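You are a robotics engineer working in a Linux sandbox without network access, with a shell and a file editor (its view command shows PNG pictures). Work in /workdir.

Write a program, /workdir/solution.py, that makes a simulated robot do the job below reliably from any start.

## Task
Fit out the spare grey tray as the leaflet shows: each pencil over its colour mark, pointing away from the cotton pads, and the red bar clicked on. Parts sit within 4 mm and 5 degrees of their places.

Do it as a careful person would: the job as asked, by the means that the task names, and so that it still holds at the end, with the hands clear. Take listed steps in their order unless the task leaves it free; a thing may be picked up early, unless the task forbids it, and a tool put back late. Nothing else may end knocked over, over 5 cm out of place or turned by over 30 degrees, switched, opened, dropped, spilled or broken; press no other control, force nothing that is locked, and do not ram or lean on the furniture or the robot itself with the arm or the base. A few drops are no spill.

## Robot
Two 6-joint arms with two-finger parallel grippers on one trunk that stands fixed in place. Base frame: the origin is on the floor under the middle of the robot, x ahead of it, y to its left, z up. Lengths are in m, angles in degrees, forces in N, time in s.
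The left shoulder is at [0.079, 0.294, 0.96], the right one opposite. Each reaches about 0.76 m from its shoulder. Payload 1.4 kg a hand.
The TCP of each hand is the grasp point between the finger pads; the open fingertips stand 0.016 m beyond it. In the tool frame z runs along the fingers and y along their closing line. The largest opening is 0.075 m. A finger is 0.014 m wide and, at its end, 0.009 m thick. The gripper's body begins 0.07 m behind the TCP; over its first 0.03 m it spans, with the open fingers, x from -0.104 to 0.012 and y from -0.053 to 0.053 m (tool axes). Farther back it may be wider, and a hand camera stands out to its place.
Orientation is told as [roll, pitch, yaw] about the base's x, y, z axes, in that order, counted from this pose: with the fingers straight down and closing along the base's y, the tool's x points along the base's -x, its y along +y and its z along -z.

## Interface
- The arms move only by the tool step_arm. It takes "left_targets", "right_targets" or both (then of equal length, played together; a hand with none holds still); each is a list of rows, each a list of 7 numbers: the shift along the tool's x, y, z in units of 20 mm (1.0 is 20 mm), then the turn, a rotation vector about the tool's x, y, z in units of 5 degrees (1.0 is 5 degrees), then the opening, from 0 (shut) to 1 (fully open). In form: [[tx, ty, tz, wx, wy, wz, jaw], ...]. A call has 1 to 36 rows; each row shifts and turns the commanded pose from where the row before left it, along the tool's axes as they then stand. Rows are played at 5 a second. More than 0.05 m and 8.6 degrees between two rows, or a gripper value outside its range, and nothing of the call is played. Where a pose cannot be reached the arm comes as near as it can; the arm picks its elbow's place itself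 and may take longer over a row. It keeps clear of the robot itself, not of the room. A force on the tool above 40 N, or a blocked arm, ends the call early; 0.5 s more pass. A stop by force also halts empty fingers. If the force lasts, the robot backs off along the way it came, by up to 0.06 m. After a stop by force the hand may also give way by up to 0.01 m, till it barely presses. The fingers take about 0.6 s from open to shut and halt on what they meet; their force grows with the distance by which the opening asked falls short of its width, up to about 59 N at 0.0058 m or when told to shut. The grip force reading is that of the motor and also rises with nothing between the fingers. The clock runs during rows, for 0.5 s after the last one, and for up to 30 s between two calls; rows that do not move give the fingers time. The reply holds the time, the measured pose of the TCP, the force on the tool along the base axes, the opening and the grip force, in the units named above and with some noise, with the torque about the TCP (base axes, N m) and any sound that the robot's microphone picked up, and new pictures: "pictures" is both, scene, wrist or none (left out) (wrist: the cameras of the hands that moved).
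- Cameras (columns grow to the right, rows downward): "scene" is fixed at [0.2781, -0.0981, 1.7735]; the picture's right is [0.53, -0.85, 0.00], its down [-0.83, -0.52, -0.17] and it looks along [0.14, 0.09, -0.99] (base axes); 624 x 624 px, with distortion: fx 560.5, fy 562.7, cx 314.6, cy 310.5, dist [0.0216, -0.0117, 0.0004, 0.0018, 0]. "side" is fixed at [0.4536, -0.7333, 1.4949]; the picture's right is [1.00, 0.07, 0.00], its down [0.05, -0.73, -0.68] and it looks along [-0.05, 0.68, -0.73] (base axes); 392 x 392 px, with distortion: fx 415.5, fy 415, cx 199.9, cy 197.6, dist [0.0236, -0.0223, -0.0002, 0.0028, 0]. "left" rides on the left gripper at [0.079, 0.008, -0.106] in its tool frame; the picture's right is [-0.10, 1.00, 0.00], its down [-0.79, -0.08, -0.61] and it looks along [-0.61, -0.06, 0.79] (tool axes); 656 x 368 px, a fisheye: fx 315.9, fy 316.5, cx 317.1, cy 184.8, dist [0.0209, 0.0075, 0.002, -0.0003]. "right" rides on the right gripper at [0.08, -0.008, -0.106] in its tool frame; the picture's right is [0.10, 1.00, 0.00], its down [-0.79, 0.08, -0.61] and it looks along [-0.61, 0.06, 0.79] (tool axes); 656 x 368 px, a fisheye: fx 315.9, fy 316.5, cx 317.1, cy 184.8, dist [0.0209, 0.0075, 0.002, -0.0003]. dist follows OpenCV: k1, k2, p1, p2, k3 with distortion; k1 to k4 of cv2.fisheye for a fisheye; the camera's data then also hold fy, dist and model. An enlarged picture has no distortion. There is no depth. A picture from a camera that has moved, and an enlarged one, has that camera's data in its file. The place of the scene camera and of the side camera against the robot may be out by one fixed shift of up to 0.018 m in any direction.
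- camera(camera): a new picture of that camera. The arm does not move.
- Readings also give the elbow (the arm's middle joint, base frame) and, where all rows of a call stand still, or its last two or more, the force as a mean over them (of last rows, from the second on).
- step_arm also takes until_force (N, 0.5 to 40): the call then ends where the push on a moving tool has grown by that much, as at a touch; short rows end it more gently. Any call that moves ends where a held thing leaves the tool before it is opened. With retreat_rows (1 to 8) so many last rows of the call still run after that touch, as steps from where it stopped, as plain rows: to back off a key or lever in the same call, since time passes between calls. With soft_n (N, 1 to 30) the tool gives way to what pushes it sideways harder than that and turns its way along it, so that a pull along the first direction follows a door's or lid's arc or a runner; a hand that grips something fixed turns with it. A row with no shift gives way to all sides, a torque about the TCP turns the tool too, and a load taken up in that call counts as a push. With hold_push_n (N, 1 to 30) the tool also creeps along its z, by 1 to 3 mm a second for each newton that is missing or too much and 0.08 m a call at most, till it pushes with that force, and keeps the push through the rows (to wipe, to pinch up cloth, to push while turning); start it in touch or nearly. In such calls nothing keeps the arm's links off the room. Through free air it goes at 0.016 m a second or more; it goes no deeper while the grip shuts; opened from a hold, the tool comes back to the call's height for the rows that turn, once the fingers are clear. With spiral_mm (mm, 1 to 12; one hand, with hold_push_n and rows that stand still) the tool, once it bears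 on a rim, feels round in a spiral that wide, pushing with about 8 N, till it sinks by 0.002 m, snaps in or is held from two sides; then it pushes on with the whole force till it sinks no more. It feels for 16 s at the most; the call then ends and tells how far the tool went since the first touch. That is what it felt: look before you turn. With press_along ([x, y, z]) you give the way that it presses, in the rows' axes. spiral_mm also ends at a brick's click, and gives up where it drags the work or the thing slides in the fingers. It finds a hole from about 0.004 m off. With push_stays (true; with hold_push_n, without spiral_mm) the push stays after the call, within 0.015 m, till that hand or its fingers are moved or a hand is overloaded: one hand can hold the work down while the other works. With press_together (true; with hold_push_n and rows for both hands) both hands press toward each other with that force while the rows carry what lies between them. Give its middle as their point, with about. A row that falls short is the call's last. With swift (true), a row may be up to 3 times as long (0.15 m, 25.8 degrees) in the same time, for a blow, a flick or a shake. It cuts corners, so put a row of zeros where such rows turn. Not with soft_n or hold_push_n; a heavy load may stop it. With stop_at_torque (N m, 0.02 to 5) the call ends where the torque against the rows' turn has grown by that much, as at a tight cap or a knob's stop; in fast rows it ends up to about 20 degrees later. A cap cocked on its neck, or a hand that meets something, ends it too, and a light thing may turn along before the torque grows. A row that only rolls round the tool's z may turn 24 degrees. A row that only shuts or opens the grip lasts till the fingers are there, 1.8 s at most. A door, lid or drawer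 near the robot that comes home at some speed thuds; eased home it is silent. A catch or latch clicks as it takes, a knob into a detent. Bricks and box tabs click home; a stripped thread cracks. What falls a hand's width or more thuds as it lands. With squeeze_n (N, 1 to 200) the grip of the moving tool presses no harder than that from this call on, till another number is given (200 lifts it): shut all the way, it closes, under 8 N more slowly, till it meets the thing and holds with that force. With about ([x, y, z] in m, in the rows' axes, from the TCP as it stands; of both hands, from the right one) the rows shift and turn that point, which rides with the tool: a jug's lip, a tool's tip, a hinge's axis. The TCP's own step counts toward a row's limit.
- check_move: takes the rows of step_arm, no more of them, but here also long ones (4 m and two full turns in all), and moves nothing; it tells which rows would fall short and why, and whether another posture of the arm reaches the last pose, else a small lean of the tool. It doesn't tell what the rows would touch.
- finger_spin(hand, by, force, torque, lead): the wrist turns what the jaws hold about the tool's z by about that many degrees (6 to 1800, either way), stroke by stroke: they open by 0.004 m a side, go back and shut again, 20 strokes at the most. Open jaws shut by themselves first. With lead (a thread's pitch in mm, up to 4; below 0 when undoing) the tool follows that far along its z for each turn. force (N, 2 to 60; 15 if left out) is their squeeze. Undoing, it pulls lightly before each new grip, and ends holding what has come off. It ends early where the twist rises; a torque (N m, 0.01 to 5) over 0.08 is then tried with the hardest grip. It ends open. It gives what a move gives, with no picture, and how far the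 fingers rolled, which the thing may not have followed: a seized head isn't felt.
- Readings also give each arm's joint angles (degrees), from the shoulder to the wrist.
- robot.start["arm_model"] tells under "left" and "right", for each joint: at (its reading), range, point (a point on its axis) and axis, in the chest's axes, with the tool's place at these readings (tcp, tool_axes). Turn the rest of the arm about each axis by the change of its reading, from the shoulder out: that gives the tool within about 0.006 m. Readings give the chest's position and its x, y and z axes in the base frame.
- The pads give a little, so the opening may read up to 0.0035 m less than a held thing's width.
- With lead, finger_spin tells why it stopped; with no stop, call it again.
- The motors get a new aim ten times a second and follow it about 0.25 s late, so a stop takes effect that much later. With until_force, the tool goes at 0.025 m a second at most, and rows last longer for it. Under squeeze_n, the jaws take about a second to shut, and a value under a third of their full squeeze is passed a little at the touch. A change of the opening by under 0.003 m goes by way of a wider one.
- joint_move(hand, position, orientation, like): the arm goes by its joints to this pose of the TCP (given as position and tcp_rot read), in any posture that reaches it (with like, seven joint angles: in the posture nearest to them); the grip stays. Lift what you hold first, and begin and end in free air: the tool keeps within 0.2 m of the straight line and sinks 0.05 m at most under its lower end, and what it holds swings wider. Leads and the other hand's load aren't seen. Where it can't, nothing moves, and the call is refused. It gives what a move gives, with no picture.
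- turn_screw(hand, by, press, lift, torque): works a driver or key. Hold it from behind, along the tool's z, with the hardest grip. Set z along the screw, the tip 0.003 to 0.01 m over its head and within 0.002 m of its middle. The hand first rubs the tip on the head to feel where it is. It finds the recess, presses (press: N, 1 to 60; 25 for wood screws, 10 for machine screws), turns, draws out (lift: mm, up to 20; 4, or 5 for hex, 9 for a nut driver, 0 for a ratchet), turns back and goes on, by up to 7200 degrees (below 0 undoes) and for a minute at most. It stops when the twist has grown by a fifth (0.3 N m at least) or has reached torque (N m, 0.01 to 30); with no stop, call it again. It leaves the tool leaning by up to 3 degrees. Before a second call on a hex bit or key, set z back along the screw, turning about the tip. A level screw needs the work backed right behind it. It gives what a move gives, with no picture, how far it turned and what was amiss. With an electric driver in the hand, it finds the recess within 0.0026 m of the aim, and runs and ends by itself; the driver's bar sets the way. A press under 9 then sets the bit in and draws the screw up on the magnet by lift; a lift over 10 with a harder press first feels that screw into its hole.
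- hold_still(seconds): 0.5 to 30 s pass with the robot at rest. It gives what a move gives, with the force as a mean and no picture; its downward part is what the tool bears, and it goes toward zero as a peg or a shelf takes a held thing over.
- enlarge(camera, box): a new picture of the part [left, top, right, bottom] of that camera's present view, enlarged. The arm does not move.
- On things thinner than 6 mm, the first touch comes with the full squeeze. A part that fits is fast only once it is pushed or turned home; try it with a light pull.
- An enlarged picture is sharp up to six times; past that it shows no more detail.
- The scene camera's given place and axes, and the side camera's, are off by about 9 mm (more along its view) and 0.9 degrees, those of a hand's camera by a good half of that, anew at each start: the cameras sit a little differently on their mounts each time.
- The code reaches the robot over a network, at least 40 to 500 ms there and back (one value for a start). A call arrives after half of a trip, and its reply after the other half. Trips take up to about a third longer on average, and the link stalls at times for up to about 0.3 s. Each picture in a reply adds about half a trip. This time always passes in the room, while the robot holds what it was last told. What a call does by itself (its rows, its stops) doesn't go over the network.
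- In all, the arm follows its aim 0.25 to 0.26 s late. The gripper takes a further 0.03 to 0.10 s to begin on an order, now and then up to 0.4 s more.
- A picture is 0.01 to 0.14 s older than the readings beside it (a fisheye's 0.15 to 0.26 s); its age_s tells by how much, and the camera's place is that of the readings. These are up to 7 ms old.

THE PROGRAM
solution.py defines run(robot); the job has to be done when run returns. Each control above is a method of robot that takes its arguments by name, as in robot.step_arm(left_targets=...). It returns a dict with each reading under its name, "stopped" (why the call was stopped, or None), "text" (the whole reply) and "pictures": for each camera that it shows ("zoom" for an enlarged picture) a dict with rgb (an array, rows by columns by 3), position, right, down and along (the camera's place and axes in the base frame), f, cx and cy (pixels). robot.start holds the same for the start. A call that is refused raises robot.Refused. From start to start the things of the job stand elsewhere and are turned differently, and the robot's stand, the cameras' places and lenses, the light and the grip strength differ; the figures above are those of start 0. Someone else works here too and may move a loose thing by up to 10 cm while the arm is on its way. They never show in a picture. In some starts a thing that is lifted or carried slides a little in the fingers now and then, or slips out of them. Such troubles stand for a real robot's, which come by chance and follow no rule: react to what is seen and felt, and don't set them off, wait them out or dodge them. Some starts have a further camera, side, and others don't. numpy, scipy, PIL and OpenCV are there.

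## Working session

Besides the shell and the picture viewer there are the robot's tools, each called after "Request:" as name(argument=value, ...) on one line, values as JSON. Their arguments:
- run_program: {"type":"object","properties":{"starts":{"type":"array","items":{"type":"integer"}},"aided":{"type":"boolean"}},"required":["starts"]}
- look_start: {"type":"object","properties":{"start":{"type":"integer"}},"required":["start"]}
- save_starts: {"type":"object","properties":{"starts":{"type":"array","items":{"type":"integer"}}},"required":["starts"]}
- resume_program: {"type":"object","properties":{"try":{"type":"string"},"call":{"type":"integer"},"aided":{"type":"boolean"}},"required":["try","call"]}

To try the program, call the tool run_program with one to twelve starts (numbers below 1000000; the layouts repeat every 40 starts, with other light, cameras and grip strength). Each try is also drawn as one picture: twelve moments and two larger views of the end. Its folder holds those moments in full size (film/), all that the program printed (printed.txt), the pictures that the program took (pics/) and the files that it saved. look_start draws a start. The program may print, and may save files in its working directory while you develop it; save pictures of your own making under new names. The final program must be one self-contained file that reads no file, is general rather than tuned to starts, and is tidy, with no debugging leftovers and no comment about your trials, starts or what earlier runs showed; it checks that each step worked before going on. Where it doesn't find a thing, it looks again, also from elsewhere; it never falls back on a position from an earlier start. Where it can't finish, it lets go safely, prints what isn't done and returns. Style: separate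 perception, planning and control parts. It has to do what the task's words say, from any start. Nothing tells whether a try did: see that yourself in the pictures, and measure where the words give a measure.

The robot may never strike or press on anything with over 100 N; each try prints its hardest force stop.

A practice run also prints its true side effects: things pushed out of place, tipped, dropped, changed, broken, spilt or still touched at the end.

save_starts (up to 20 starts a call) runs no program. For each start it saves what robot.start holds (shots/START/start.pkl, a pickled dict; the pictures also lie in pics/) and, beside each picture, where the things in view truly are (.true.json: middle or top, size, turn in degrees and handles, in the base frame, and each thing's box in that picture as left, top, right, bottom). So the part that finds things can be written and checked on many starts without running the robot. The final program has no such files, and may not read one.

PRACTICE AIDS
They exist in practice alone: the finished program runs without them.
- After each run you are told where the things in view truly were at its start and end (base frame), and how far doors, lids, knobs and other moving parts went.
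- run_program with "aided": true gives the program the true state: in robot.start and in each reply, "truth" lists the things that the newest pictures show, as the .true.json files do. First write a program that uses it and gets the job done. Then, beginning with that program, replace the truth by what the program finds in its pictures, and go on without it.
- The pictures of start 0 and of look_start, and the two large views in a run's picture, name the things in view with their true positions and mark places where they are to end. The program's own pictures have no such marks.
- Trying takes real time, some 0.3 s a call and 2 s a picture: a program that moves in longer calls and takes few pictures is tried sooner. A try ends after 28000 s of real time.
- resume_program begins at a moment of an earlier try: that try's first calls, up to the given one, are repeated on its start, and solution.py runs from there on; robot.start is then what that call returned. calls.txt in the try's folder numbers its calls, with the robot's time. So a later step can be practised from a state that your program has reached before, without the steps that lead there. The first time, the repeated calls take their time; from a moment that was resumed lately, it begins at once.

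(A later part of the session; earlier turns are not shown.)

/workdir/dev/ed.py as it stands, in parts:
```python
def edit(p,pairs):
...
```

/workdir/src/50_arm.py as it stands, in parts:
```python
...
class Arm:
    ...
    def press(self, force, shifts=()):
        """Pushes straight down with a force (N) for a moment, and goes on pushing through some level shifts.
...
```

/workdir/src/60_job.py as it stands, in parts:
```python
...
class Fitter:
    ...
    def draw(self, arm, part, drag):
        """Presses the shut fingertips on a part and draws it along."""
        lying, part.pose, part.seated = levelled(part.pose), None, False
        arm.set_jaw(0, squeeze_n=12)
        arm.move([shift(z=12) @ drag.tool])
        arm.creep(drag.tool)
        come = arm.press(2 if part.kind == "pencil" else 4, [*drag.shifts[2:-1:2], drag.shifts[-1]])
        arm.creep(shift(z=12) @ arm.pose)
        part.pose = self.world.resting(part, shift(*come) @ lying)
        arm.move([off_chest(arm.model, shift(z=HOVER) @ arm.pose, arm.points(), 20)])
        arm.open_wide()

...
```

```bash
cd /workdir && cat src/45_plan.py
```

```text
# ======================================================================
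# Planning: grasps, ways to let go, and routes
#
# Each choice has a cost: nothing for an upright hand with room to spare, infinity if it cannot be.
# ======================================================================

Grasp = namedtuple("Grasp", "hand hold width cost face")
Pick = namedtuple("Pick", "cost grasp tool opening")
Drag = namedtuple("Drag", "cost grasp tool shifts end")
Put = namedtuple("Put", "cost place opening final")
Handover = namedtuple("Handover", "cost place grasp")
CHEST = chest_solids()
HOVER, DIP = 38.0, 7.0
LAST_RESORT = 25.0


def cheapest(options, refine, tries=14):
    """The best refined option, where `refine` can only add to an option's cost; None if none holds."""
    best = None
    for option in sorted(options, key=lambda o: o[0]):
        if option[0] >= (best.cost if best else np.inf) or tries == 0:
            break
        refined = refine(*option)
        if refined and refined.cost < np.inf:
            tries -= 1
            best = refined if best is None or refined.cost < best.cost else best
    return best


def chest_room(model, tool, points):
    """How far some points in a tool's frame stay from the chest."""
    if carry(model.in_base(tool), points[::5])[:, 0].min() > CHEST_FRONT + 80:
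        return np.inf
    return clearance(CHEST, carry(model.as_read(tool), points)).min()


def margins(model, tool, points):
    """How far an arm stays from its joints' limits, its hand from the chest, and its elbow from straight."""
    joints = model.kinematics.solve(model.in_base(tool)) - model.state[2]
    slack = model.kinematics.slack(joints)
    return slack, chest_room(model, tool, points) if slack >= 0 else np.inf, joints[2]


def off_chest(model, tool, points, room):
    """A tool's pose, moved ahead until some points in its frame have room before the chest."""
    return shift(*max(0.0, room - chest_room(model, tool, points)) * model.base[:3, 0]) @ tool


def effort(model, tool, opening, rise=HOVER):
    """The cost for an arm to hold its tool at a pose and straight above it."""
    worst, points = np.full(3, np.inf), np.vstack(hand_points(math.ceil(opening)))
    for height in {rise, 0.0}:
        worst = np.minimum(worst, margins(model, shift(z=height) @ tool, points))
        if worst[0] < 0.8 or worst[1] < 10:
            return np.inf
    marginal = worst[0] < 2.5 or worst[1] < 17
    return ((np.maximum([10, 40, 58] - worst, 0) / [5, 12, 16]) ** 2).sum() + LAST_RESORT * marginal


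def crowding(obstacles, tool, opening):
    """The cost of a hand's nearness to things."""
    fingers, body = hand_points(math.ceil(opening))
    room = np.r_[clearance(obstacles, carry(tool, fingers)), (clearance(obstacles, carry(tool, body)) - 5) / 3]
    if room.min() < 0.3:
        return np.inf
    return 3 * (np.maximum(1 - np.sort(room)[:12] / 3, 0) ** 2).mean() + max(1 - room.min() / 6, 0) ** 2


def pointing(spot, yaw, lean, distance):
    """The pose of a tool that points at a spot from a distance, leaning away from its camera's side."""
    return shift(*spot) @ turn(Z_AXIS, yaw) @ turn(Y_AXIS, -lean) @ DOWN @ shift(z=-distance)


def vantage(model, spot, yaws, distance, slant):
    """A pose from which a hand's camera sees a spot, leaning by `slant` along one of `yaws` if it can."""
    options = [((swing / 30) ** 2 + ((lean - slant) / 20) ** 2 + (more / 40) ** 2,
                pointing(spot, yaw + swing, lean, distance + more))
               for yaw in yaws for swing in (0, -25, 25, -55, 55, -90, 90)
               for lean in (-15, 0, 10, 25, 40) for more in (0, 50, 110)]
    best = cheapest(options, lambda cost, tool: Put(cost + effort(model, tool, 50, 0.0), tool, None, False))
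    return best and best.place


def backed_off(tool, distance):
    """A tool's pose, drawn back upward in the plane between its fingers."""
    return shift(*distance * unit(Z_AXIS - tool[2, 1] * tool[:3, 1])) @ tool


def outlook(model, tool):
    """The pose from which a hand has its last look at what it is to grip at a pose."""
    drawn_back = backed_off(tool, 22) @ shift(z=-24)
    return drawn_back if effort(model, drawn_back, 50, 0.0) < LAST_RESORT else backed_off(tool, HOVER)


def dipped(part, place, hold, inset, height, tilt):
    """The tool's pose that tilts a wall over its place, with the nearer end's corner lowest.

    That corner is `inset` from where it is to end, and at `height`.
    """
    end = 1.0 if carry(hold, (0, 0, FINGERTIP))[0] > 0 else -1.0
    corner = (end * part.half[0], 0, -part.half[2])
    return place @ shift(-end * inset, 0, height - FLOOR_Z) @ pivot(corner, Y_AXIS, end * tilt) @ hold


def route(model, target, points, obstacles):
    """True poses that take a hand, whose shape with its load is `points`, clear of things to a pose."""
    def raised(t, height):
        return off_chest(model, shift(z=max(0.0, height - carry(t, points)[:, 2].min())) @ t, points, min(height, 30))

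    start, ways = model.tool(), []
    for height in (-100, 45, 80, 120, 170, 230):
        top, end = raised(start, height), raised(target, height)
        first, last = model.joints_for(top), model.joints_for(end)
        count = int(max(np.abs(last - first).max() / 6.5, gap(top, end)[0] / 32, gap(top, end)[1] / 7)) + 1
        crossing = [raised(model.tool_at(q), height) for q in np.linspace(first, last, count + 1)[1:]]
        rising, sinking = between(start, top, 25, 7), between(end, target, 25, 7)
        room = min(clearance(obstacles, carry(t, points)).min() for t in [top] + crossing)
        slack, chest, _ = np.min([margins(model, t, points) for t in rising + crossing + sinking], 0)
        ways.append((min(room - 9 - min(count, 6), chest - 20, slack * 5), rising + crossing + sinking))
        if ways[-1][0] > 0:
            break
    return max(ways, key=lambda way: way[0])[1]


class Planner:
    """Ways to bring one part to its place: straight, by way of a free spot, or from hand to hand."""

    LEANS = (-30, -20, -10, 0, 10, 20, 28, 36, 46)
    ROLLS, SKEWS = (0, 7, 13, 21, 30, 38, 46), (15, -15, 30, -30, 45, -45)
    STOPOVER, DRAG, HANDOVER = 5.0, 7.0, 8.0

    def __init__(self, world, models, part):
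        self.world, self.models, self.part = world, models, part
        self.obstacles = world.obstacles(part)

    @property
    def top(self):
        """The face of the part that is up where it lies."""
        return max((turn(X_AXIS, a) for a in (0, 90, 180, 270)), key=lambda f: (self.part.pose @ f)[2, 2])

    def grasps(self, face):
        """Grasps by either hand that come down the z of `face` and close along its y."""
        part, points = self.part, carry(inverse(face), self.part.points)
        half = points[:, 0].max()
        for offset in (13.25 if part.kind == "pencil" else PITCH) * np.arange(-4, 5):
            if abs(offset) > half - 10:
                continue
            slab = points[np.abs(points[:, 0] - offset) < 6.9]
            top = slab[:, 2].max()
            across = slab[slab[:, 2] > top - part.bite, 1]
            for end, lean in itertools.product((0, 180), self.LEANS):
                corner = np.clip(lean / 5, -4.3, 4.3) * (-1 if end else 1) * (part.kind != "pencil")
                tip = (offset + corner, (across.min() + across.max()) / 2,
                       top - part.bite + 4 * abs(math.sin(math.radians(lean))))
                hold = face @ pointing(tip, end, lean, FINGERTIP)
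                x, _, z = carry(inverse(hold) @ face, (half if end else -half, 0, 0))
                unseen = min(max(10 - heading((z + 106, 79 - x)), 0) / 4, 1.7) ** 2
                cost = (lean / 20) ** 2 + 2.5 * (offset / half) ** 2 + unseen
                yield from (Grasp(hand, hold, np.ptp(across), cost, face) for hand in self.models)

    def swung(self, grasp, roll, skew):
        """The part's pose once fingers have shut on it that are rolled round its length, and askew to it."""
        centre = carry(grasp.hold, (0, 0, FINGERTIP - 4))
        rolled = pivot(centre * (self.part.kind != "pencil"), grasp.face[:3, 0], roll)
        return self.part.pose @ pivot(centre, grasp.face[:3, 2], skew) @ rolled

    def free_to_turn(self, grasp, skew):
        """Tells whether the part meets nothing while fingers that are askew to it turn it their way."""
        rooms = [clearance(self.obstacles, carry(shift(z=1.5) @ self.swung(grasp, 0, angle), self.part.points)).min()
                 for angle in np.linspace(0, skew, 4)]
        return min(rooms) > min(rooms[0], 0) - 1

    def swings(self, grasp, skews):
        """The rolls and skews, each with a cost, in which an arm reaches a grasp where the part lies."""
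        part = self.part
        ease, steepest = {"pencil": (25, 46), "block": (11, 30)}.get(part.kind, (14, 38))
        in_tray = np.all(np.abs(part.pose[:2, 3]) < TRAY_HALF)
        spare = np.abs(grasp.face[:3, 0]) @ part.half - abs(grasp.face[:3, 0] @ carry(grasp.hold, (0, 0, FINGERTIP)))
        for skew in (skew for skew in skews if grasp.width / 2 * abs(math.tan(math.radians(skew))) < spare - 5 or not skew):
            for size in (size for size in self.ROLLS if size <= (21 if skew else steepest)):
                efforts = {roll: effort(self.models[grasp.hand], self.swung(grasp, roll, skew) @ grasp.hold,
                                        grasp.width + 12, 12.0) for roll in {size, -size}}
                yield from ((cost + (roll / ease) ** 2 + abs(skew) / 10, roll, skew)
                            for roll, cost in efforts.items() if cost < np.inf)
                if min(efforts.values()) < 0.3 and not in_tray:
                    break

    def roomy_pick(self, cost, grasp, roll, skew):
        """A pick with its depth and its opening fitted to what lies around; None if there is no room."""
        part, picks = self.part, []
        span = (grasp.width + 14 * abs(math.sin(math.radians(skew)))) / math.cos(math.radians(skew))
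        span += 8 * abs(math.sin(math.radians(roll))) * (part.kind != "pencil")
        if span > FULL_OPENING - 6 or skew and not self.free_to_turn(grasp, skew):
            return None
        itself = placed(part.solids, part.pose)
        most = part.bite - (5.6 if part.kind == "pencil" else 4.3) + 3 * abs(grasp.hold[:3, 2] @ grasp.face[:3, 0])
        if part.kind != "pencil":
            most += min(0.0, 1.5 - grasp.width / 2 * abs(math.tan(math.radians(roll))))
        for rise in np.linspace(0, most, int(most / 1.3) + 2) if most > 0 else [most]:
            shallow = abs(rise) / part.bite + 6 * (rise / part.bite) ** 2
            lifted = grasp._replace(hold=shift(*rise * grasp.face[:3, 2]) @ grasp.hold, cost=grasp.cost + shallow)
            tool = self.swung(grasp, roll, skew) @ lifted.hold
            shut = crowding(self.obstacles, tool, grasp.width)
            for spare, tight in ((16, 0.0), (10, 0.6), (6, 2.0)) if shut < np.inf else ():
                opening = min(span + spare, FULL_OPENING)
                crowded = max(shut, crowding(self.obstacles + itself, tool, opening))
                picks.append(Pick(cost + shallow + tight + crowded, lifted, tool, opening))
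                if crowded < shut + 0.3:
                    break
            if picks and shut < 0.4 and picks[-1].cost < np.inf:
                break
        return min(picks, key=lambda p: p.cost, default=None)

    def tilts(self):
        """Turns, with their costs, out of which the part falls into its place: a roll, or one end up."""
        part = self.part
        if part.kind == "pencil":
            return [((roll / 25) ** 2, turn(X_AXIS, roll)) for roll in (0, 14, -14, 26, -26)]
        raised = [(1.5 + angle / 20, pivot(part.half * (end, 0, -1), Y_AXIS, end * angle))
                  for end in (-1, 1) for angle in (15, 20, 26) if part.kind == "block"]
        skid = 0.85 if part.material == "pads" else 0.25
        raised = [(cost, shift(-skid * tilt[0, 3]) @ tilt) for cost, tilt in raised]
        return [(0.0, np.eye(4))] + [(cost, tilt) for cost, tilt in raised
                                     if clearance(self.obstacles, carry(part.goal @ tilt, part.points)).min() > 1]

    def seats(self, grasp):
        """Poses at the part's place in which a grasp may let go of it, with their costs."""
        part, model = self.part, self.models[grasp.hand]
        for twin, (awkward, tilt) in itertools.product(part.twins, self.tilts):
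            seat = part.goal @ tilt @ twin
            if (seat @ grasp.hold)[2, 2] < -0.65 and abs(grasp.hold[0, 1]) < 0.5:
                cost = awkward + effort(model, seat @ grasp.hold, grasp.width + 7)
                if part.kind == "wall" and cost < np.inf:
                    cost = max(cost, effort(model, dipped(part, seat, grasp.hold, 3, RIM_Z, DIP), grasp.width, 0.0))
                    cost += (max(carry(twin @ grasp.hold, (0, 0, FINGERTIP))[2] - part.half[2] + 9, 0) / 2) ** 2
                if cost < np.inf:
                    yield cost, seat

    def ending(self, grasp):
        """How a grasp best lets go of the part at its place, or just over it; None if it cannot."""
        opening = grasp.width + (4.0 if self.part.kind == "pencil" else 7.0)
        if self.part.kind == "pencil":
            offsets = [(0.4 * abs(aside) + 0.15 * lift, shift(aside, 0, lift))
                       for aside in (0, 2, -2) for lift in (0, 2.5, 5, 8, 11, 15)]
        else:
            lifts = (0, 2.5, 5, 8, 12, 17) if self.part.kind == "block" else (0, 1.5, 3, 5)
            offsets = [(0.6 * lift, shift(z=lift)) for lift in lifts]
        options = [(cost + more, offset @ seat) for cost, seat in self.seats(grasp) for more, offset in offsets]
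        return cheapest(options, lambda cost, place: Put(
            cost + crowding(self.obstacles, place @ grasp.hold, opening), place, opening, True), 5)

    def finishers(self):
        """Good grasps for the last leg, of each hand and from each end, with the cost of that leg."""
        groups = {}
        for grasp in self.grasps(np.eye(4)):
            cost = grasp.cost + min((cost for cost, _ in self.seats(grasp)), default=np.inf)
            key = grasp.hand, grasp.hold[0, 0] > 0, np.sign(round(carry(grasp.hold, (0, 0, FINGERTIP))[0] / 40))
            groups.setdefault(key, []).append((cost, grasp))
        best = [option for options in groups.values() for option in sorted(options, key=lambda o: o[0])[:2]]
        endings = [(grasp, self.ending(grasp)) for cost, grasp in best if cost < np.inf]
        return [grasp._replace(cost=grasp.cost + ending.cost) for grasp, ending in endings if ending]

    def free_spots(self):
        """Level poses on the board, with their costs, at which there is room for the part."""
        part, cell = self.part, 4.0
        taken = np.ones((int(np.ptp(BOARD_X) / cell) + 2, int(np.ptp(BOARD_Y) / cell) + 2), np.uint8)
        taken[1:-1, 1:-1] = 0
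        corner = np.array([BOARD_X[0], BOARD_Y[0]]) - cell / 2
        for solid in self.world.solids(part):
            if solid.corners[:, 2].max() > 1:
                cv2.fillConvexPoly(taken, cv2.convexHull(np.int32((solid.corners[:, :2] - corner) / cell + 0.5)[:, ::-1].copy()), 1)
        room = ndimage.distance_transform_edt(1 - taken) * cell
        outline = np.array(list(itertools.product(np.linspace(-1, 1, 13), (-1, 1), (0,)))) * part.half
        spots = []
        for x, y, yaw in itertools.product(range(*BOARD_X, 25), range(*BOARD_Y, 25), range(0, 360, 30)):
            spot = shift(x, y) @ turn(Z_AXIS, yaw)
            least = ndimage.map_coordinates(room, ((carry(spot, outline)[:, :2] - corner) / cell).T, order=0).min()
            if least > 10:
                spots.append(((max(30 - least, 0) / 15) ** 2, spot))
        return spots[::len(spots) // 400 + 1]

    def laid_out(self, face):
        """The part's poses on the free spots when the z of `face` points up, with their costs."""
        lie = shift(z=-carry(inverse(face), self.part.points)[:, 2].min()) @ inverse(face)
        return [(cost, spot @ lie) for cost, spot in self.free_spots]

    def stopovers(self):
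        """Free spots from which some finisher reaches the part, with the cost of all that follows."""
        last_legs = sorted(self.finishers, key=lambda grasp: grasp.cost)
        options = []
        for cost, spot in self.laid_out(np.eye(4)):
            best = np.inf
            for grasp in last_legs:
                if grasp.cost < best:
                    best = min(best, grasp.cost + effort(self.models[grasp.hand], spot @ grasp.hold, grasp.width + 12))
            options.append((self.STOPOVER + cost + best, spot))
        return options

    def set_down(self, grasp, options):
        """The best of some spots for a grasp to leave the part on; None if it reaches none."""
        def refine(cost, spot):
            tool, opening = spot @ grasp.hold, grasp.width + 8
            cost += effort(self.models[grasp.hand], tool, opening) if tool[2, 2] < -0.65 else np.inf
            if cost < np.inf:
                lifted = shift(z=max(0.0, 1.0 - carry(tool, hand_points(math.ceil(opening))[0])[:, 2].min()))
                return Put(cost + crowding(self.obstacles, lifted @ tool, opening), lifted @ spot, opening, False)
            return None
        return cheapest(options, refine, 6)

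    def aside(self, grasp):
        """Where a grasp lays the part down when it cannot go on: on a free spot, else right below."""
        face = min((turn(X_AXIS, a) for a in (0, 90, 180, 270)), key=lambda f: f[:3, 2] @ grasp.hold[:3, 2])
        here = self.models[grasp.hand].tool() @ inverse(grasp.hold)
        options = [(cost + gap(here, spot)[0] / 200, spot) for cost, spot in self.laid_out(face)]
        return self.set_down(grasp, options) or Put(0.0, self.world.resting(self.part, levelled(here)), grasp.width + 8, False)

    def meeting(self, cost, giver, taker):
        """Where two hands best meet to pass the part between their grasps; None if they cannot."""
        fingers, body = hand_points(math.ceil(taker.width + 24))
        others = placed(sum(hand_solids(giver.width + 12), []), giver.hold)
        room = min(clearance(others, carry(taker.hold, points)).min() - margin
                   for points, margin in ((fingers, 4), (body, 7)))
        if room < 0:
            return None
        down = giver.hold[:3, 2] + taker.hold[:3, 2]
        roll = math.degrees(math.atan2(-down[1], -down[2]) if np.hypot(*down[1:]) > 0.3 else math.pi / 2)
        options = []
        for yaw, more in itertools.product(range(0, 360, 20), (0, -20, 20, 180)):
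            rotation = turn(Z_AXIS, yaw) @ turn(X_AXIS, roll + more)
            ways = [(self.models[g.hand].in_base(rotation @ g.hold)[1:3, 2] * (1 if g.hand == "right" else -1, -1))
                    for g in (giver, taker)]
            if np.all(np.array(ways) > (0.3, -0.15)):
                options += [(cost + (max(8 - room, 0) / 8) ** 2 + (wrap(more, 180) / 30) ** 2 + abs(y) / 200,
                             shift(*carry(self.models[giver.hand].base, (x, y, BOARD_HEIGHT + 95))) @ rotation)
                            for x, y in itertools.product((350, 410), (0, -90, 90))]

        def refine(cost, place):
            tools = [(self.models[g.hand], place @ g.hold @ shift(z=back)) for g in (giver, taker) for back in (0, -45)]
            for model, tool in tools:
                cost += effort(model, tool, 40, 0.0) / 2 if cost < np.inf else 0
            if cost < np.inf:
                cost += sum(crowding(self.obstacles, tool, FULL_OPENING) for _, tool in tools)
            return Handover(cost, place, taker)
        return cheapest(options, refine, 4)

    def onward(self, grasp, keep=None):
        """What best follows once a grasp holds the part: a Put or a Handover; None if nothing can.

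        The free spot of `keep`, to which the hand is already on its way, is kept if it will do.
        """
        part = self.part
        if isinstance(keep, Put) and not keep.final:
            return self.set_down(grasp, [(0.0, keep.place)]) or self.onward(grasp)
        ways = [self.ending(grasp)]
        if ways[0] is None or (ways[0].cost > self.STOPOVER and keep is None):
            if abs(grasp.hold[1, 2]) < 0.7 and any((twin @ grasp.hold)[2, 2] < -0.65 for twin in part.twins):
                ways.append(self.set_down(grasp, self.stopovers))
            else:
                options = [(self.HANDOVER + taker.cost, grasp, taker._replace(hold=twin @ taker.hold))
                           for taker in self.finishers for twin in part.twins if taker.hand != grasp.hand]
                ways.append(cheapest(options, self.meeting, 3))
        return min((way for way in ways if way), key=lambda way: way.cost, default=None)

    def bias(self, grasp, keep):
        """A cost for grasps unlike `keep`, for which the hand is already on its way, and for those tried before."""
        alike = [other and other.hand == grasp.hand and max(gap(other.hold, grasp.hold)) < 9
                 for other in [keep] + self.part.tried]
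        return 2.0 * (keep is not None and not alike[0]) + 2.5 * sum(alike[1:])

    def pick(self, keep=None):
        """The pick that begins the best whole way; None if there is none."""
        def refine(_, cost, *approach):
            pick = self.roomy_pick(cost, *approach)
            onward = pick and pick.cost < np.inf and self.onward(pick.grasp)
            return pick._replace(cost=pick.cost + onward.cost) if onward else None

        part, picks = self.part, []
        faces = [self.top, self.top @ turn(Z_AXIS, 90)] if 2 * part.half[0] < FULL_OPENING - 10 else [self.top]
        detour = self.STOPOVER if part.pose[2, 2] > 0.7 else self.HANDOVER
        for skews in ((0,), self.SKEWS):
            options = []
            for grasp in itertools.chain(*map(self.grasps, faces)):
                swings, own = list(self.swings(grasp, skews)), grasp.cost + self.bias(grasp, keep)
                rest = min([detour] + [cost for cost, _ in self.seats(grasp)]) if swings else 0
                options += [(own + cost + rest, own + cost, grasp, *swing) for cost, *swing in swings]
            picks += filter(None, [cheapest(options, refine, 30 if part.kind == "block" else 8)])
            if part.seated or picks and picks[0].cost < detour + 2:
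                break
        return min(picks, key=lambda pick: pick.cost, default=None)

    def slides(self):
        """For each hand, the shifts by which the part slides past all things to where that hand is at ease."""
        part, step = self.part, 10
        size = 2 * np.abs(self.top[:3, :3].T) @ part.half - (6, 6, 3)
        outline = carry(levelled(part.pose) @ self.top, wire(block(size, UNKNOWN), step))
        ranges = [range(min(int((low - along.min()) / step), 0), max(int((high - along.max()) / step), 0) + 1)
                  for (low, high), along in zip((DRAG_X, DRAG_Y), outline.T)]
        shifts = step * np.array(sorted(itertools.product(*ranges, [0]), key=np.linalg.norm), float)[:2500]
        points = (shifts[:, None] + outline).reshape(-1, 3)
        rooms = np.array([clearance([solid], points).reshape(len(shifts), -1).min(1)
                          for solid in self.world.solids(part) if solid.corners[:, 2].max() > outline[:, 2].min()])
        rooms = rooms[rooms[:, 0] > 0]
        free = np.all(rooms >= np.minimum(rooms[:, :1], 10) - 1, axis=0)
        shifts, tight = shifts[free], (np.maximum(26 - rooms.min(0)[free], 0) / 8) ** 2
        steps = KDTree(shifts).sparse_distance_matrix(KDTree(shifts), 1.5 * step).multiply(1 + tight / 2)
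        lengths, before = dijkstra(steps.tocsr(), indices=0, return_predecessors=True)
        for hand, model in self.models.items():
            spots = carry(inverse(model.base), part.pose[:3, 3] + shifts)
            reach = np.hypot(*(spots - model.kinematics.points[0])[:, :2].T)
            faults = np.maximum([(reach - 440) / 55, (260 - spots[:, 0]) / 18], 0)
            way = [np.argmin((faults ** 2).sum(0) + tight + lengths / 100)]
            while way[0]:
                way.insert(0, before[way[0]])
            if len(way) > 2:
                yield hand, shifts[way]

    def shoves(self):
        """For each hand, the shifts that take a pencil home which lies in its notches, but too far along them."""
        offset = inverse(self.part.goal) @ self.part.pose
        if offset[0, 0] > 0.99 and np.all(np.abs(offset[:3, 3]) < (25, 4, 8)):
            for hand in self.models:
                yield hand, np.outer((0, -offset[0, 3]), self.part.goal[:3, 0])

    def presses(self, hand):
        """Ways for a hand to set the lowest point of its shut fingertips on the middle of the part."""
        middle = self.top[:3, 2] * self.part.half
        yaws, spins = (range(0, 360, step) for step in ((180, 90) if self.part.kind == "pencil" else (30, 45)))
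        for tilt, yaw, spin in itertools.product((0, 12, 22, 32, 40, 46), yaws, spins):
            hold = self.top @ pointing((0, 0, 0), yaw, tilt, FINGERTIP) @ turn(Z_AXIS, spin)
            lowest = carry(hold, (*np.sign(np.round(-self.top[:3, 2] @ hold[:3, :2], 3)) * (6.5, 3), FINGERTIP))
            if tilt or spin < yaws.step:
                yield Grasp(hand, shift(*middle - lowest) @ hold, 0.0, (tilt / 30) ** 2, self.top)

    def drag(self, keep=None):
        """The best way to draw the part, under the shut fingertips, to where it can be picked; None if there is none."""
        part, options = self.part, []
        _, width, height = np.abs(self.top[:3, :3].T) @ part.half
        for hand, shifts in self.shoves() if part.kind == "pencil" else self.slides() if height < 0.7 * width else ():
            for grasp in self.presses(hand):
                cost = grasp.cost + self.bias(grasp, keep) + len(shifts) / 20
                options.append((cost + effort(self.models[hand], part.pose @ grasp.hold, 30), cost, grasp, shifts))

        def refine(least, cost, grasp, shifts):
            tools = [shift(*step) @ part.pose @ grasp.hold for step in shifts[::-3]] + [part.pose @ grasp.hold]
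            cost += max(effort(self.models[grasp.hand], tool, 0) + crowding(self.obstacles, tool, 0) for tool in tools)
            end = self.world.resting(part, shift(*shifts[-1]) @ levelled(part.pose))
            return Drag(max(cost, least), grasp, tools[-1], shifts, end)

        return cheapest(options, refine, 8)

    def plan(self, keep=None):
        """How to begin: with a Pick, or with a Drag if that makes the whole way better; None if neither can be."""
        part = self.part
        drags = sum(not grasp.width for grasp in part.tried)
        if keep and not keep.width or part.kind == "pencil" and drags < 3:
            return self.drag(keep) or self.pick(keep)
        pick = self.pick(keep)
        cost = pick.cost + 2 * (len(part.tried) - drags) if pick else np.inf
        drag = self.drag() if cost > self.DRAG + 3 + drags and part.kind != "pencil" else None
        if drag:
            lying, part.pose = part.pose, drag.end
            later, part.pose = self.pick(), lying
            if later and self.DRAG + drags + drag.cost + later.cost < cost:
                return drag
        return pick
```

```bash
cd /workdir && cat src/50_arm.py
```

```text
# ======================================================================
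# Control: the arms
# ======================================================================


class Setback(Exception):
    """A step has not worked and has to be begun anew."""


class OutOfReach(Setback):
    """An arm has come as near to a pose as it can."""


class Arm:
    """Moves a hand through true poses in the board's frame, leading each joint by its friction.

    `part` is what the hand holds, `grasp` how it holds it, and `idle` tells that the fingers stand
    wide open and clear of things. A move that is cut short is a Setback.
    """

    LEAST_STEP = 0.12

    def __init__(self, robot, hand):
        self.robot, self.hand = robot, hand
        self.kinematics = Kinematics(robot.start, hand)
        self.command = tool_reading(robot.start, hand)
        lens = inverse(self.command) @ View(robot.start["pictures"][hand]).given
        self.model = HandModel(self.kinematics, lens, self.kinematics.solve(self.command))
        self.lag = Lag(self.kinematics)
        self.jaw, self.part, self.grasp, self.heard, self.idle = FULL_OPENING, None, None, "", True
        self._note(robot.start)

    @property
    def pose(self):
        return self.model.tool()

    @property
    def part_pose(self):
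        return self.pose @ inverse(self.grasp.hold)

    @property
    def load(self):
        """The solids of what the hand holds, in the tool's frame."""
        return placed(self.part.solids, inverse(self.grasp.hold)) if self.part else []

    def points(self):
        """Points on the hand and its load, in the tool's frame."""
        load = [carry(inverse(self.grasp.hold), self.part.points)] if self.part else []
        return np.vstack([*hand_points(math.ceil(max(self.opening, self.jaw))), *load])

    def _note(self, reply, path=()):
        self.reply = reply
        self.opening = reply[self.hand + "_opening"] * 1000
        self.heard += str(reply.get("heard", ""))
        self.model.pass_through([*path, self.kinematics.solve(tool_reading(reply, self.hand))])

    def anchor(self):
        """Makes the commanded pose the one that the arm stands at, a little off the robot's body if need be."""
        for _ in range(4):
            self.command = tool_reading(self.reply, self.hand)
            angles = Rotation.from_matrix((self.command @ DOWN)[:3, :3]).as_euler("xyz", degrees=True)
            try:
                self._note(self.robot.joint_move(hand=self.hand, position=(self.command[:3, 3] / 1000).tolist(),
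                                                 orientation=angles.tolist()))
                if not self.reply["stopped"]:
                    return
            except self.robot.Refused:
                rows = [self._row(shift(6, 0, 3) @ self.command) for _ in range(3)]
                self._note(self.robot.step_arm(**{self.hand + "_targets": rows}))

    def _row(self, command):
        step, self.command = step_of(inverse(self.command) @ command), command
        return np.r_[step[:3] / 20, step[3:] / 5, self.jaw / FULL_OPENING].tolist()

    def _play(self, rows, path=(), **options):
        """Plays rows that lead along a path of joint readings."""
        for first in range(0, len(rows), 36):
            reply = self.robot.step_arm(**{self.hand + "_targets": rows[first:first + 36]}, **options)
            if reply["stopped"] or any("out of reach" in key for key in reply):
                self._note(reply)
                self.anchor()
                raise Setback(reply["stopped"]) if reply["stopped"] else OutOfReach(f"the {self.hand} arm falls short")
            self._note(reply, path[first:first + 36][:-1])

    def follow(self, path, learn=True):
        """Takes the joint readings along a path, and learns from what is left how far to lead them."""
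        joints, way, run, commands = self.model.joints, np.zeros(6), np.zeros(6), [self.command]
        for wanted in path:
            moving = np.abs(wanted - joints) > self.LEAST_STEP
            step = np.where(moving, wanted - joints, 0)
            run = np.where(step * way < 0, 0, run) + np.abs(step)
            joints, way = joints + step, np.where(moving, np.sign(step), way)
            aim = self.kinematics.within_limits(joints + self.lag.expected(joints, way))
            commands += between(commands[-1], self.kinematics.forward(aim), 48, 8.4)
        self._play([self._row(command) for command in commands[1:]], path)
        if learn:
            self.lag.learn(joints, way * (run > 0.5), aim - self.model.joints, np.linalg.norm(run))

    def swing(self, joints):
        """Turns all joints evenly to some readings."""
        count = int(np.abs(joints - self.model.joints).max() / 5) + 1
        self.follow(np.linspace(self.model.joints, joints, count + 1)[1:])

    def move(self, targets, pace=10.0, learn=True):
        """Goes in straight lines through true poses, `pace` mm a row."""
        poses = [self.pose]
        for target in targets:
            poses += between(poses[-1], target, pace, min(7.0, pace / 3))
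        joints, play, path = self.model.joints, self.model.play, []
        for t in poses[1:]:
            link = self.model.joints_for(t)
            play = np.clip(play - (link - joints - play), -self.model.BACKLASH, self.model.BACKLASH)
            joints = link - play
            path.append(joints)
        self.follow(path, learn)

    def creep(self, *targets):
        """A slow move that may touch things. Tells how far (mm) the hand has stayed above its aim."""
        self.move(targets, 3.5, learn=False)
        return (self.pose - targets[-1])[2, 3]

    def settle(self, target, tolerance):
        """Repeats the last bit of a move that has ended too far off along one of the board's axes."""
        for _ in range(3):
            if np.any(np.abs(self.pose - target)[:3, 3] > tolerance):
                self.creep(target)

    def press(self, force, shifts=()):
        """Pushes straight down with a force (N) for a moment, and goes on pushing through some level shifts.

        The wrist gives way to the friction, so the command is led on until the hand has followed.
        It ends early where the hand drops off what it pushes on, and tells how far it came until then.
        """
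        push = {"hold_push_n": force, "press_along": (-self.command[2, :3]).tolist()}
        self._play([self._row(self.command)] * 10, **push)
        start, come = self.pose, np.zeros(3)
        for step in np.repeat(shifts, 3, axis=0):
            miss = (step - come) * (1, 1, 0)
            if miss @ unit(step) > min(8, np.linalg.norm(shifts[-1]) / 6):
                aim = shift(*miss @ self.model.base[:3, :3]) @ self.command
                self._play([self._row(command) for command in between(self.command, aim, 6, 8)], **push)
                if (self.pose - start)[2, 3] < come[2] - 4:
                    break
                come = (self.pose - start)[:3, 3]
        self.anchor()
        return come * (1, 1, 0)

    def _ease(self):
        """Rows after which the joints rest within their friction, pressing on nothing."""
        joints = self.model.joints
        middle = joints + self.lag.expected(joints, np.zeros(6))
        band = 0.5 * np.abs(joints + self.lag.expected(joints, np.ones(6)) - middle)
        eased = np.clip(self.kinematics.solve(self.command), middle - band, middle + band)
        return [self._row(command) for command in between(self.command, self.kinematics.forward(eased), 48, 8.4)]

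    def set_jaw(self, opening, **options):
        rows = self._ease()
        self.jaw, self.idle = float(np.clip(opening, 0, FULL_OPENING)), False
        self._play(rows + [self._row(self.command)], **options)

    def open_wide(self, *targets):
        """Opens the hand as far as the chest leaves room for, here and at some poses that it is to go to."""
        opening = next((opening for opening in (FULL_OPENING, 62, 50, 40) if all(
            chest_room(self.model, t, np.vstack(hand_points(int(opening)))) > 15 for t in (self.pose, *targets))), 30)
        if opening != self.jaw:
            self.set_jaw(opening)
        self.idle = True

    def picture(self):
        """A picture from the hand at rest, with the camera's pose as the readings give it."""
        self._play(self._ease(), pictures="wrist")
        view = View(self.reply["pictures"][self.hand])
        view.pose = self.model.camera()
        return view


class Crew:
    """Both arms: the one at work is routed over all obstacles, the other waits at the side."""

    GATE, PARK = (340, 280, 1000, 0), (60, 560, 1010, 90)

    def __init__(self, robot, world):
        self.world, self.parked = world, set()
        self.arms = {hand: Arm(robot, hand) for hand in ("left", "right")}
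        self.models = {hand: arm.model for hand, arm in self.arms.items()}

    @staticmethod
    def _joints(arm, station):
        x, y, z, yaw = station
        side = 1 if arm.hand == "left" else -1
        return arm.kinematics.solve(shift(x, side * y, z) @ turn(Z_AXIS, side * yaw) @ DOWN)

    def at_work(self):
        return [arm for arm in self.arms.values() if arm not in self.parked]

    def nearest(self):
        """The arm that is at work, or else the one whose shoulder is nearer to the tray."""
        return min(self.at_work() or self.arms.values(), key=lambda arm: np.linalg.norm(arm.model.stand[:2, 3]))

    def beside(self, arm):
        """The solids of the other hand and its load, if it is at work too."""
        return [solid for other in self.at_work() if other is not arm
                for solid in placed(sum(hand_solids(other.opening), []) + other.load, other.pose)]

    def swing_aside(self, arm):
        """Parks an arm that stands high over the table."""
        arm.swing(self._joints(arm, self.PARK))
        self.parked.add(arm)

    def park(self, arm):
        if arm not in self.parked:
            self.travel(arm, arm.model.tool_at(self._joints(arm, self.GATE)))
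            self.swing_aside(arm)

    def call_up(self, hand=None):
        """Gives the work area to one arm, or clears it."""
        for arm in self.at_work():
            if arm.hand != hand:
                self.park(arm)
        return self.arms.get(hand)

    def travel(self, arm, target):
        if arm in self.parked:
            self.parked.remove(arm)
            arm.swing(self._joints(arm, self.GATE))
        if arm.idle:
            arm.open_wide(target)
        way = route(arm.model, target, arm.points(), self.world.obstacles() + self.beside(arm))
        arm.follow([arm.model.joints_for(t) for t in way])
        if arm.idle:
            arm.open_wide()
```

```bash
cd /workdir && cat > /tmp/e1.py <<'EOF'
exec(open('dev/ed.py').read())
edit('src/45_plan.py',[('''        part = self.part
        drags = sum(not grasp.width for grasp in part.tried)
        if keep and not keep.width or part.kind == "pencil" and drags < 3:
            return self.drag(keep) or self.pick(keep)
        pick = self.pick(keep)
        cost = pick.cost + 2 * (len(part.tried) - drags) if pick else np.inf
        drag = self.drag() if cost > self.DRAG + 3 + drags and part.kind != "pencil" else None
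''','''        part = self.part
        if keep and not keep.width:
            return self.drag(keep) or self.pick(keep)
        pick = self.pick(keep)
        if part.kind == "pencil":
            return pick or self.drag()
        drags = sum(not grasp.width for grasp in part.tried)
        cost = pick.cost + 2 * (len(part.tried) - drags) if pick else np.inf
        drag = self.drag() if cost > self.DRAG + 3 + drags else None
''')])
edit('src/50_arm.py',[('np.repeat(shifts, 3, axis=0)','np.repeat(shifts, 5, axis=0)')])
edit('src/60_job.py',[('arm.press(2 if part.kind == "pencil" else 4, [','arm.press(4, [')])
EOF
python /tmp/e1.py; cat dev/t25.py; cat dev/dbg.py; cat dev/sum.sh; cat dev/build.py
```

```text
exec(open('/workdir/dev/plib.py').read())
def gd(g): return g.hand[0]+'%d'%np.degrees(np.arccos(-g.hold[:3,2]@g.face[:3,2]))+':'
for s in map(int,sys.argv[1:]):
    W,M,O=setup(s); out=[]; T0=time.time()
    for p in W.parts:
        txt=''
        if p.kind=='pencil' and os.environ.get('NOP'): p.pose=p.goal; continue
        for leg in range(3):
            P=Planner(W,M,p); k=P.plan()
            if k is None: txt+='NOPLAN'; break
            if isinstance(k,Drag):
                txt+='D%.0f(%d,%d)'%(k.cost,*k.shifts[-1,:2])+gd(k.grasp); p.pose=W.resting(p,shift(*k.shifts[-1])@levelled(p.pose)); continue
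            o=P.onward(k.grasp); sw=step_of(inverse(k.grasp.face)@inverse(p.pose)@k.tool@inverse(k.grasp.hold)@k.grasp.face)
            txt+="%.0f"%k.cost+"r%.0f"%sw[3]*bool(abs(sw[3])>15 and p.kind!="pencil")+"k%.0f"%sw[5]*bool(abs(sw[5])>5)
            if isinstance(o,Handover): txt+='H'; o=P.onward(o.grasp)
            if o.final:
                d=step_of(inverse(p.goal)@o.place); lift=(o.place-p.goal)[2,3]
                lift=carry(o.place,p.points)[:,2].min()-carry(p.goal,p.points)[:,2].min(); pit=np.degrees(np.arcsin(o.place[2,0])); txt+='^%.0f'%lift*bool(lift>.3 and p.kind!='pencil')+'p%.0f'%pit*bool(abs(pit)>1)
                break
            txt+='S'; p.pose=o.place
        p.pose=p.goal; out.append(p.name[:2]+txt)
    print(s,O[:2].round(),' '.join(out),'%.0fs'%(time.time()-T0),flush=True)
import pickle,time,traceback
np.set_printoptions(precision=1,suppress=True,linewidth=170)
T0=time.time(); REC=[]; SIGHTS=[]; STATE={'n':0,'t':0,'truth':None,'origin':None,'sight':None,'tag':''}
def pr(*a): print('[%d %.0f]'%(STATE['n'],STATE['t']),*a,file=open('out.txt','a'))
def f1(v): return '('+' '.join('%.1f'%x for x in v)+')'
class Spy:
    def __init__(s,r):
        s.r=r; s.start=r.start; s.Refused=r.Refused; REC.append(('start',{},s.strip(r.start)))
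        for t in s.things(r.start):
            if t['name']=='tray divider': STATE['origin']=np.array(t['centre'])*1000-[175,120,13]
    @staticmethod
    def things(x):
        t=x.get('truth') or []
        return t.get('things',[]) if isinstance(t,dict) else t
    @staticmethod
    def strip(x):
        x=dict(x); x['pictures']={k:{a:b for a,b in v.items() if a!='rgb'} for k,v in x.get('pictures',{}).items()}; return x
    def __getattr__(s,n):
        def f(**k):
            x=getattr(s.r,n)(**k); STATE['n']+=1; STATE['t']=x.get('time_s',STATE['t']); REC.append((n,k,s.strip(x)))
            if x.get('pictures'):
                STATE['truth']=s.things(x)
                for t in STATE['truth']:
                    if t['name']=='spare grey tray': STATE['origin']=np.r_[np.array(t['centre'][:2])*1000,748]
            if x.get('stopped'): pr('STOPPED',x['stopped'])
            extra=[q for q in x if not q.startswith(('left_','right_','chest')) and q not in('stopped','text','time_s','pictures','truth','taken','stops so far') and 'times;' not in q and 'joints allow' not in q]
            if extra: pr('EXTRA',[(q,x[q]) for q in extra])
            if 'hold_push_n' in k: pr('    push',*[(f1(np.array(x[h+'_position'])*1000),f1(x[h+'_tcp_rot']),f1(x[h+'_wrist_force'])) for h in('left','right') if h+'_targets' in k][0])
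            return x
        return f
NAMES={'red':'carmine','orange':'tangerine','yellow':'lemon','green':'leaf','turquoise':'turquoise','blue':'cobalt','purple':'plum','pink':'blush','divider':'divider','rest':'rest','pads':'cotton','green eraser':'green block','pink eraser':'pink block','bar':'clip bar'}
def true_off(part,P):
    if STATE['origin'] is None: return ''
    c=[(np.array(t['centre'])*1000-STATE['origin']-P[:3,3],t) for t in STATE['truth'] or [] if NAMES[part.material] in t['name'] and 'centre' in t]
    if not c: return ''
    e,t=min(c,key=lambda q:np.linalg.norm(q[0]))
    return 'TRUE-est '+f1(e)+' tilt %d h%d'%(t['tilt'],round(1000*(t['foot_top_z'][1]-t['foot_top_z'][0])))
def overlay(view,fits,name):
    im=np.clip((view.rgb/255.)**.75*255,0,255).astype(np.uint8); im=cv2.resize(im,None,fx=1.5,fy=1.5,interpolation=cv2.INTER_CUBIC)
    for f,P,c in fits:
        k=0
        for o in getattr(f,'outlines',[]):
            m=f.matched[k:k+len(o.points)];k+=len(o.points)
            for p,ok in zip(view.project(carry(P,o.points)),m):
                q=((p+.5)*1.5-.5)*16; cv2.circle(im,(int(q[0]),int(q[1])),16,c if ok else (255,0,255),-1,cv2.LINE_AA,4)
    cv2.putText(im,name,(5,18),0,.6,(255,255,255),1); cv2.imwrite('o%03d.jpg'%STATE['n'],im[...,::-1],[1,85])
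def wrapm(cls,name,after=None,before=None):
    f=getattr(cls,name); static=isinstance(cls.__dict__[name],staticmethod)
    def g(*a,**k):
        b=before(*a,**k) if before else None
        r=f(*a,**k)
        if after: after(r,b,*a,**k)
        return r
    setattr(cls,name,staticmethod(g) if static else g)
def err(a,b): return np.r_[(a-b)[:3,3],np.degrees(vector_of(a@inverse(b)))]
def gdesc(g):
    h=g.hold; tip=carry(h,(0,0,16)); return '%s tip%s z%s w%.1f'%(g.hand[0],f1(tip),f1(h[:3,2]*10),g.width)
_sight=sight
def sight(view,part,guesses,*a,**k):
    s=_sight(view,part,guesses,*a,**k); STATE.setdefault('sights',[]).append((s,guesses[0][0])); return s
_Fit=Fit
class Fit(_Fit):
    def __init__(s,*a,**k): _Fit.__init__(s,*a,**k); STATE['fit']=s
_Sighting=Sighting
class Sighting(_Sighting):
    def __init__(s,*a,**k): _Sighting.__init__(s,*a,**k); s.fit=STATE['fit']; s.count=s.fit.count
_Fix=CameraFix
class CameraFix(_Fix):
    def __init__(s,*a,**k): _Fix.__init__(s,*a,**k); s.fit=STATE['fit']; STATE.setdefault('fixes',[]).append(s)
def snap(L,v,tag,part,**more):
    w=L.world
    SIGHTS.append(dict(tag=tag,n=v.n,pose=v.pose,tool=v.tool,opening=v.opening,hand=v.side,part=w.parts.index(part),parts=[(p.pose,p.seated,p.fitted) for p in w.parts],**more)); STATE['sights']=[]
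def b_look(L,arm,*a): STATE['fixes']=[]; return arm.pose
def a_look(v,b,L,arm,*a,**k):
    fix=v.fix=max(STATE['fixes'],key=lambda f:f.share); v.n=STATE['n']; v.tool=arm.pose; v.opening=arm.opening; v.side=arm.hand
    pr(' look',arm.hand[0],'%.2f'%fix.share,fix.count,('' if v.fixed else 'UNFIXED')+(' MULTI' if len(STATE['fixes'])>1 else ''),f1((arm.pose-b)[:3,3]),'open %.1f'%arm.opening)
    overlay(v,[(fix.fit,np.eye(4),(0,255,255))],'look')
def a_sight(tag,getpart):
    def f(r,b,L,v,*a,**k):
        part=getpart(*a); ok=r is not None and r is not False and getattr(r,'likely',True)
        if not STATE['sights']: return pr(' ',tag,part.name,'nothing FAILED')
        s,g=STATE['sights'][-1] if ok else STATE['sights'][0]
        pr(' ',tag,part.name,'sh %.2f n %d g %.2f'%(s.share,s.count,s.mean_gain),'d',f1(step_of(inverse(g)@s.pose)),('' if s.likely else 'UNSURE') if ok else 'FAILED','WIDE' if len(STATE['sights'])>1 else '',true_off(part,s.pose))
        overlay(v,[(v.fix.fit,np.eye(4),(0,255,255)),(s.fit,s.fit.pose,(0,255,0))],tag+' '+part.name)
    return f
wrapm(Lookout,'look',a_look,b_look)
wrapm(Lookout,'track',a_sight('track',lambda p:p),lambda L,v,p:snap(L,v,'track',p))
wrapm(Lookout,'in_hand',a_sight('in_hand',lambda A:A.part),lambda L,v,A:snap(L,v,'in_hand',A.part,hold=A.grasp.hold))
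wrapm(Lookout,'offered',a_sight('offered',lambda A,w:A.part),lambda L,v,A,w:snap(L,v,'offered',A.part,hold=A.grasp.hold,where=w,gopen=A.opening))
wrapm(Lookout,'in_place',a_sight('in_place',lambda p,*a:p),lambda L,v,p,*a:snap(L,v,'in_place',p))
wrapm(Lookout,'locate',lambda r,b,L,s,parts:[pr('  located',p.name,None if p.pose is None else f1(step_of(p.pose)),p.seated) for p in parts if not p.seated or len(parts)<5])
wrapm(Lookout,'survey',lambda r,b,L,c:pr('survey',c,r is not None and f1(step_of(L.board))))
wrapm(Planner,'plan',lambda r,b,*a:pr('  plan',*(('%.1f'%r.cost,gdesc(r.grasp),'open %.0f'%r.opening if isinstance(r,Pick) else 'DRAG '+f1(r.shifts[-1])+str(len(r.shifts)),'swing '+f1(step_of(inverse(a[0].part.pose)@r.tool@inverse(r.grasp.hold))[3:])) if r else [None])))
wrapm(Arm,'creep',lambda r,b,A,*t:pr('   creep',f1(err(A.pose,t[-1])),'F',f1(A.reply[A.hand+'_wrist_force'])))
wrapm(Arm,'press',lambda r,b,A,f,*s:pr('   press',f,f1(err(A.pose,b)),A.part and f1(step_of(A.part_pose)),repr(A.heard)),lambda A,f,*s:A.pose)
wrapm(Arm,'set_jaw',lambda r,b,A,o,**k:o<75 and pr('   jaw %.1f -> %.1f'%(o,A.opening),A.reply[A.hand+'_grip_force'],f1((A.pose-b)[:3,3])),lambda A,o,**k:A.pose)
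wrapm(Fitter,'fit',None,lambda J,p:pr('=====',p.name,'r%.0f'%(time.time()-T0),*[f1(inverse(m.base)[:3,3]) for m in J.crew.models.values()]))
PLANS={}
def dump_plan(P,*a):
    PLANS[STATE['n']]=dict(part=P.world.parts.index(P.part),parts=[(p.pose,p.seated,p.fitted,[tuple(g) for g in p.tried]) for p in P.world.parts],models={h:{k:copy.deepcopy(v) for k,v in m.__dict__.items() if k!='kinematics'} for h,m in P.models.items()},arg=[tuple(x) for x in a[:1] if x])
wrapm(Planner,'__init__',lambda r,b,P,*a:dump_plan(P))
wrapm(Fitter,'lower',None,lambda A,t:pr('  lower',f1(step_of(inverse(A.part.goal)@t))))
wrapm(Fitter,'hand_over',None,lambda J,A,m:pr('  HANDOVER',f1(step_of(m.place)),gdesc(m.grasp)))
wrapm(Fitter,'nest',None,lambda J,A,t:pr('  nest',f1(step_of(inverse(A.part.goal)@t))))
wrapm(Part,'seen_at',lambda r,b,p,t:pr('  SEEN',p.name,p.fitted,t is not None and f1(step_of(inverse(p.goal)@p.upright(t))),t is not None and true_off(p,p.goal).replace('-est','')))
wrapm(Fitter,'free_hands',None,lambda J:pr('  free_hands'))
wrapm(Scout,'review',None,lambda J:pr('===== review'))
wrapm(Scout,'calibrate',lambda r,b,J,h:pr('mount',f1(step_of(inverse(J.crew.models[h].lens)@J.crew.models[h].mount)),'off',f1(J.crew.models[h].state[2])))
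_print=print
_run=run
def run(robot):
    globals()['print']=lambda *a,**k:_print(*a,**k) if k else pr('PRINT',*a)
    try: _run(Spy(robot))
    except Exception: pr('CRASH',traceback.format_exc())
    pr('END r%.0f'%(time.time()-T0)); pickle.dump(REC,open('rec.pkl','wb')); pickle.dump(SIGHTS,open('sights.pkl','wb')); pickle.dump(PLANS,open('plans.pkl','wb'))
wrapm(Scout,'study',lambda r,b,S,p:pr('  STUDY',p.name,r,p.pose is not None and f1(step_of(p.pose)),p.pose is not None and true_off(p,p.pose)))
wrapm(Scout,'search',None,lambda S,p:pr('  SEARCH',p.name))
#!/bin/bash
# sum.sh run : short report per start
for d in runs/$1_start*; do echo "## $d $(grep -c . $d/out.txt) $(tail -1 $d/out.txt)"; grep -E "PRINT|CRASH|STOPPED|HANDOVER|SLIDE|ERR|EXTRA|Error" $d/out.txt | cut -c1-${2:-130} | head -${3:-14}; done
import glob,sys
parts=[open(f).read().rstrip('\n') for f in sorted(glob.glob('/workdir/src/*.py'))]
parts+=[open('/workdir/dev/'+n+'.py').read().rstrip('\n') for n in sys.argv[1:]]
s='\n\n\n'.join(parts)+'\n'
compile(s,'solution.py','exec')
open('/workdir/solution.py','w').write(s); print(len(s.splitlines()),'lines')
```

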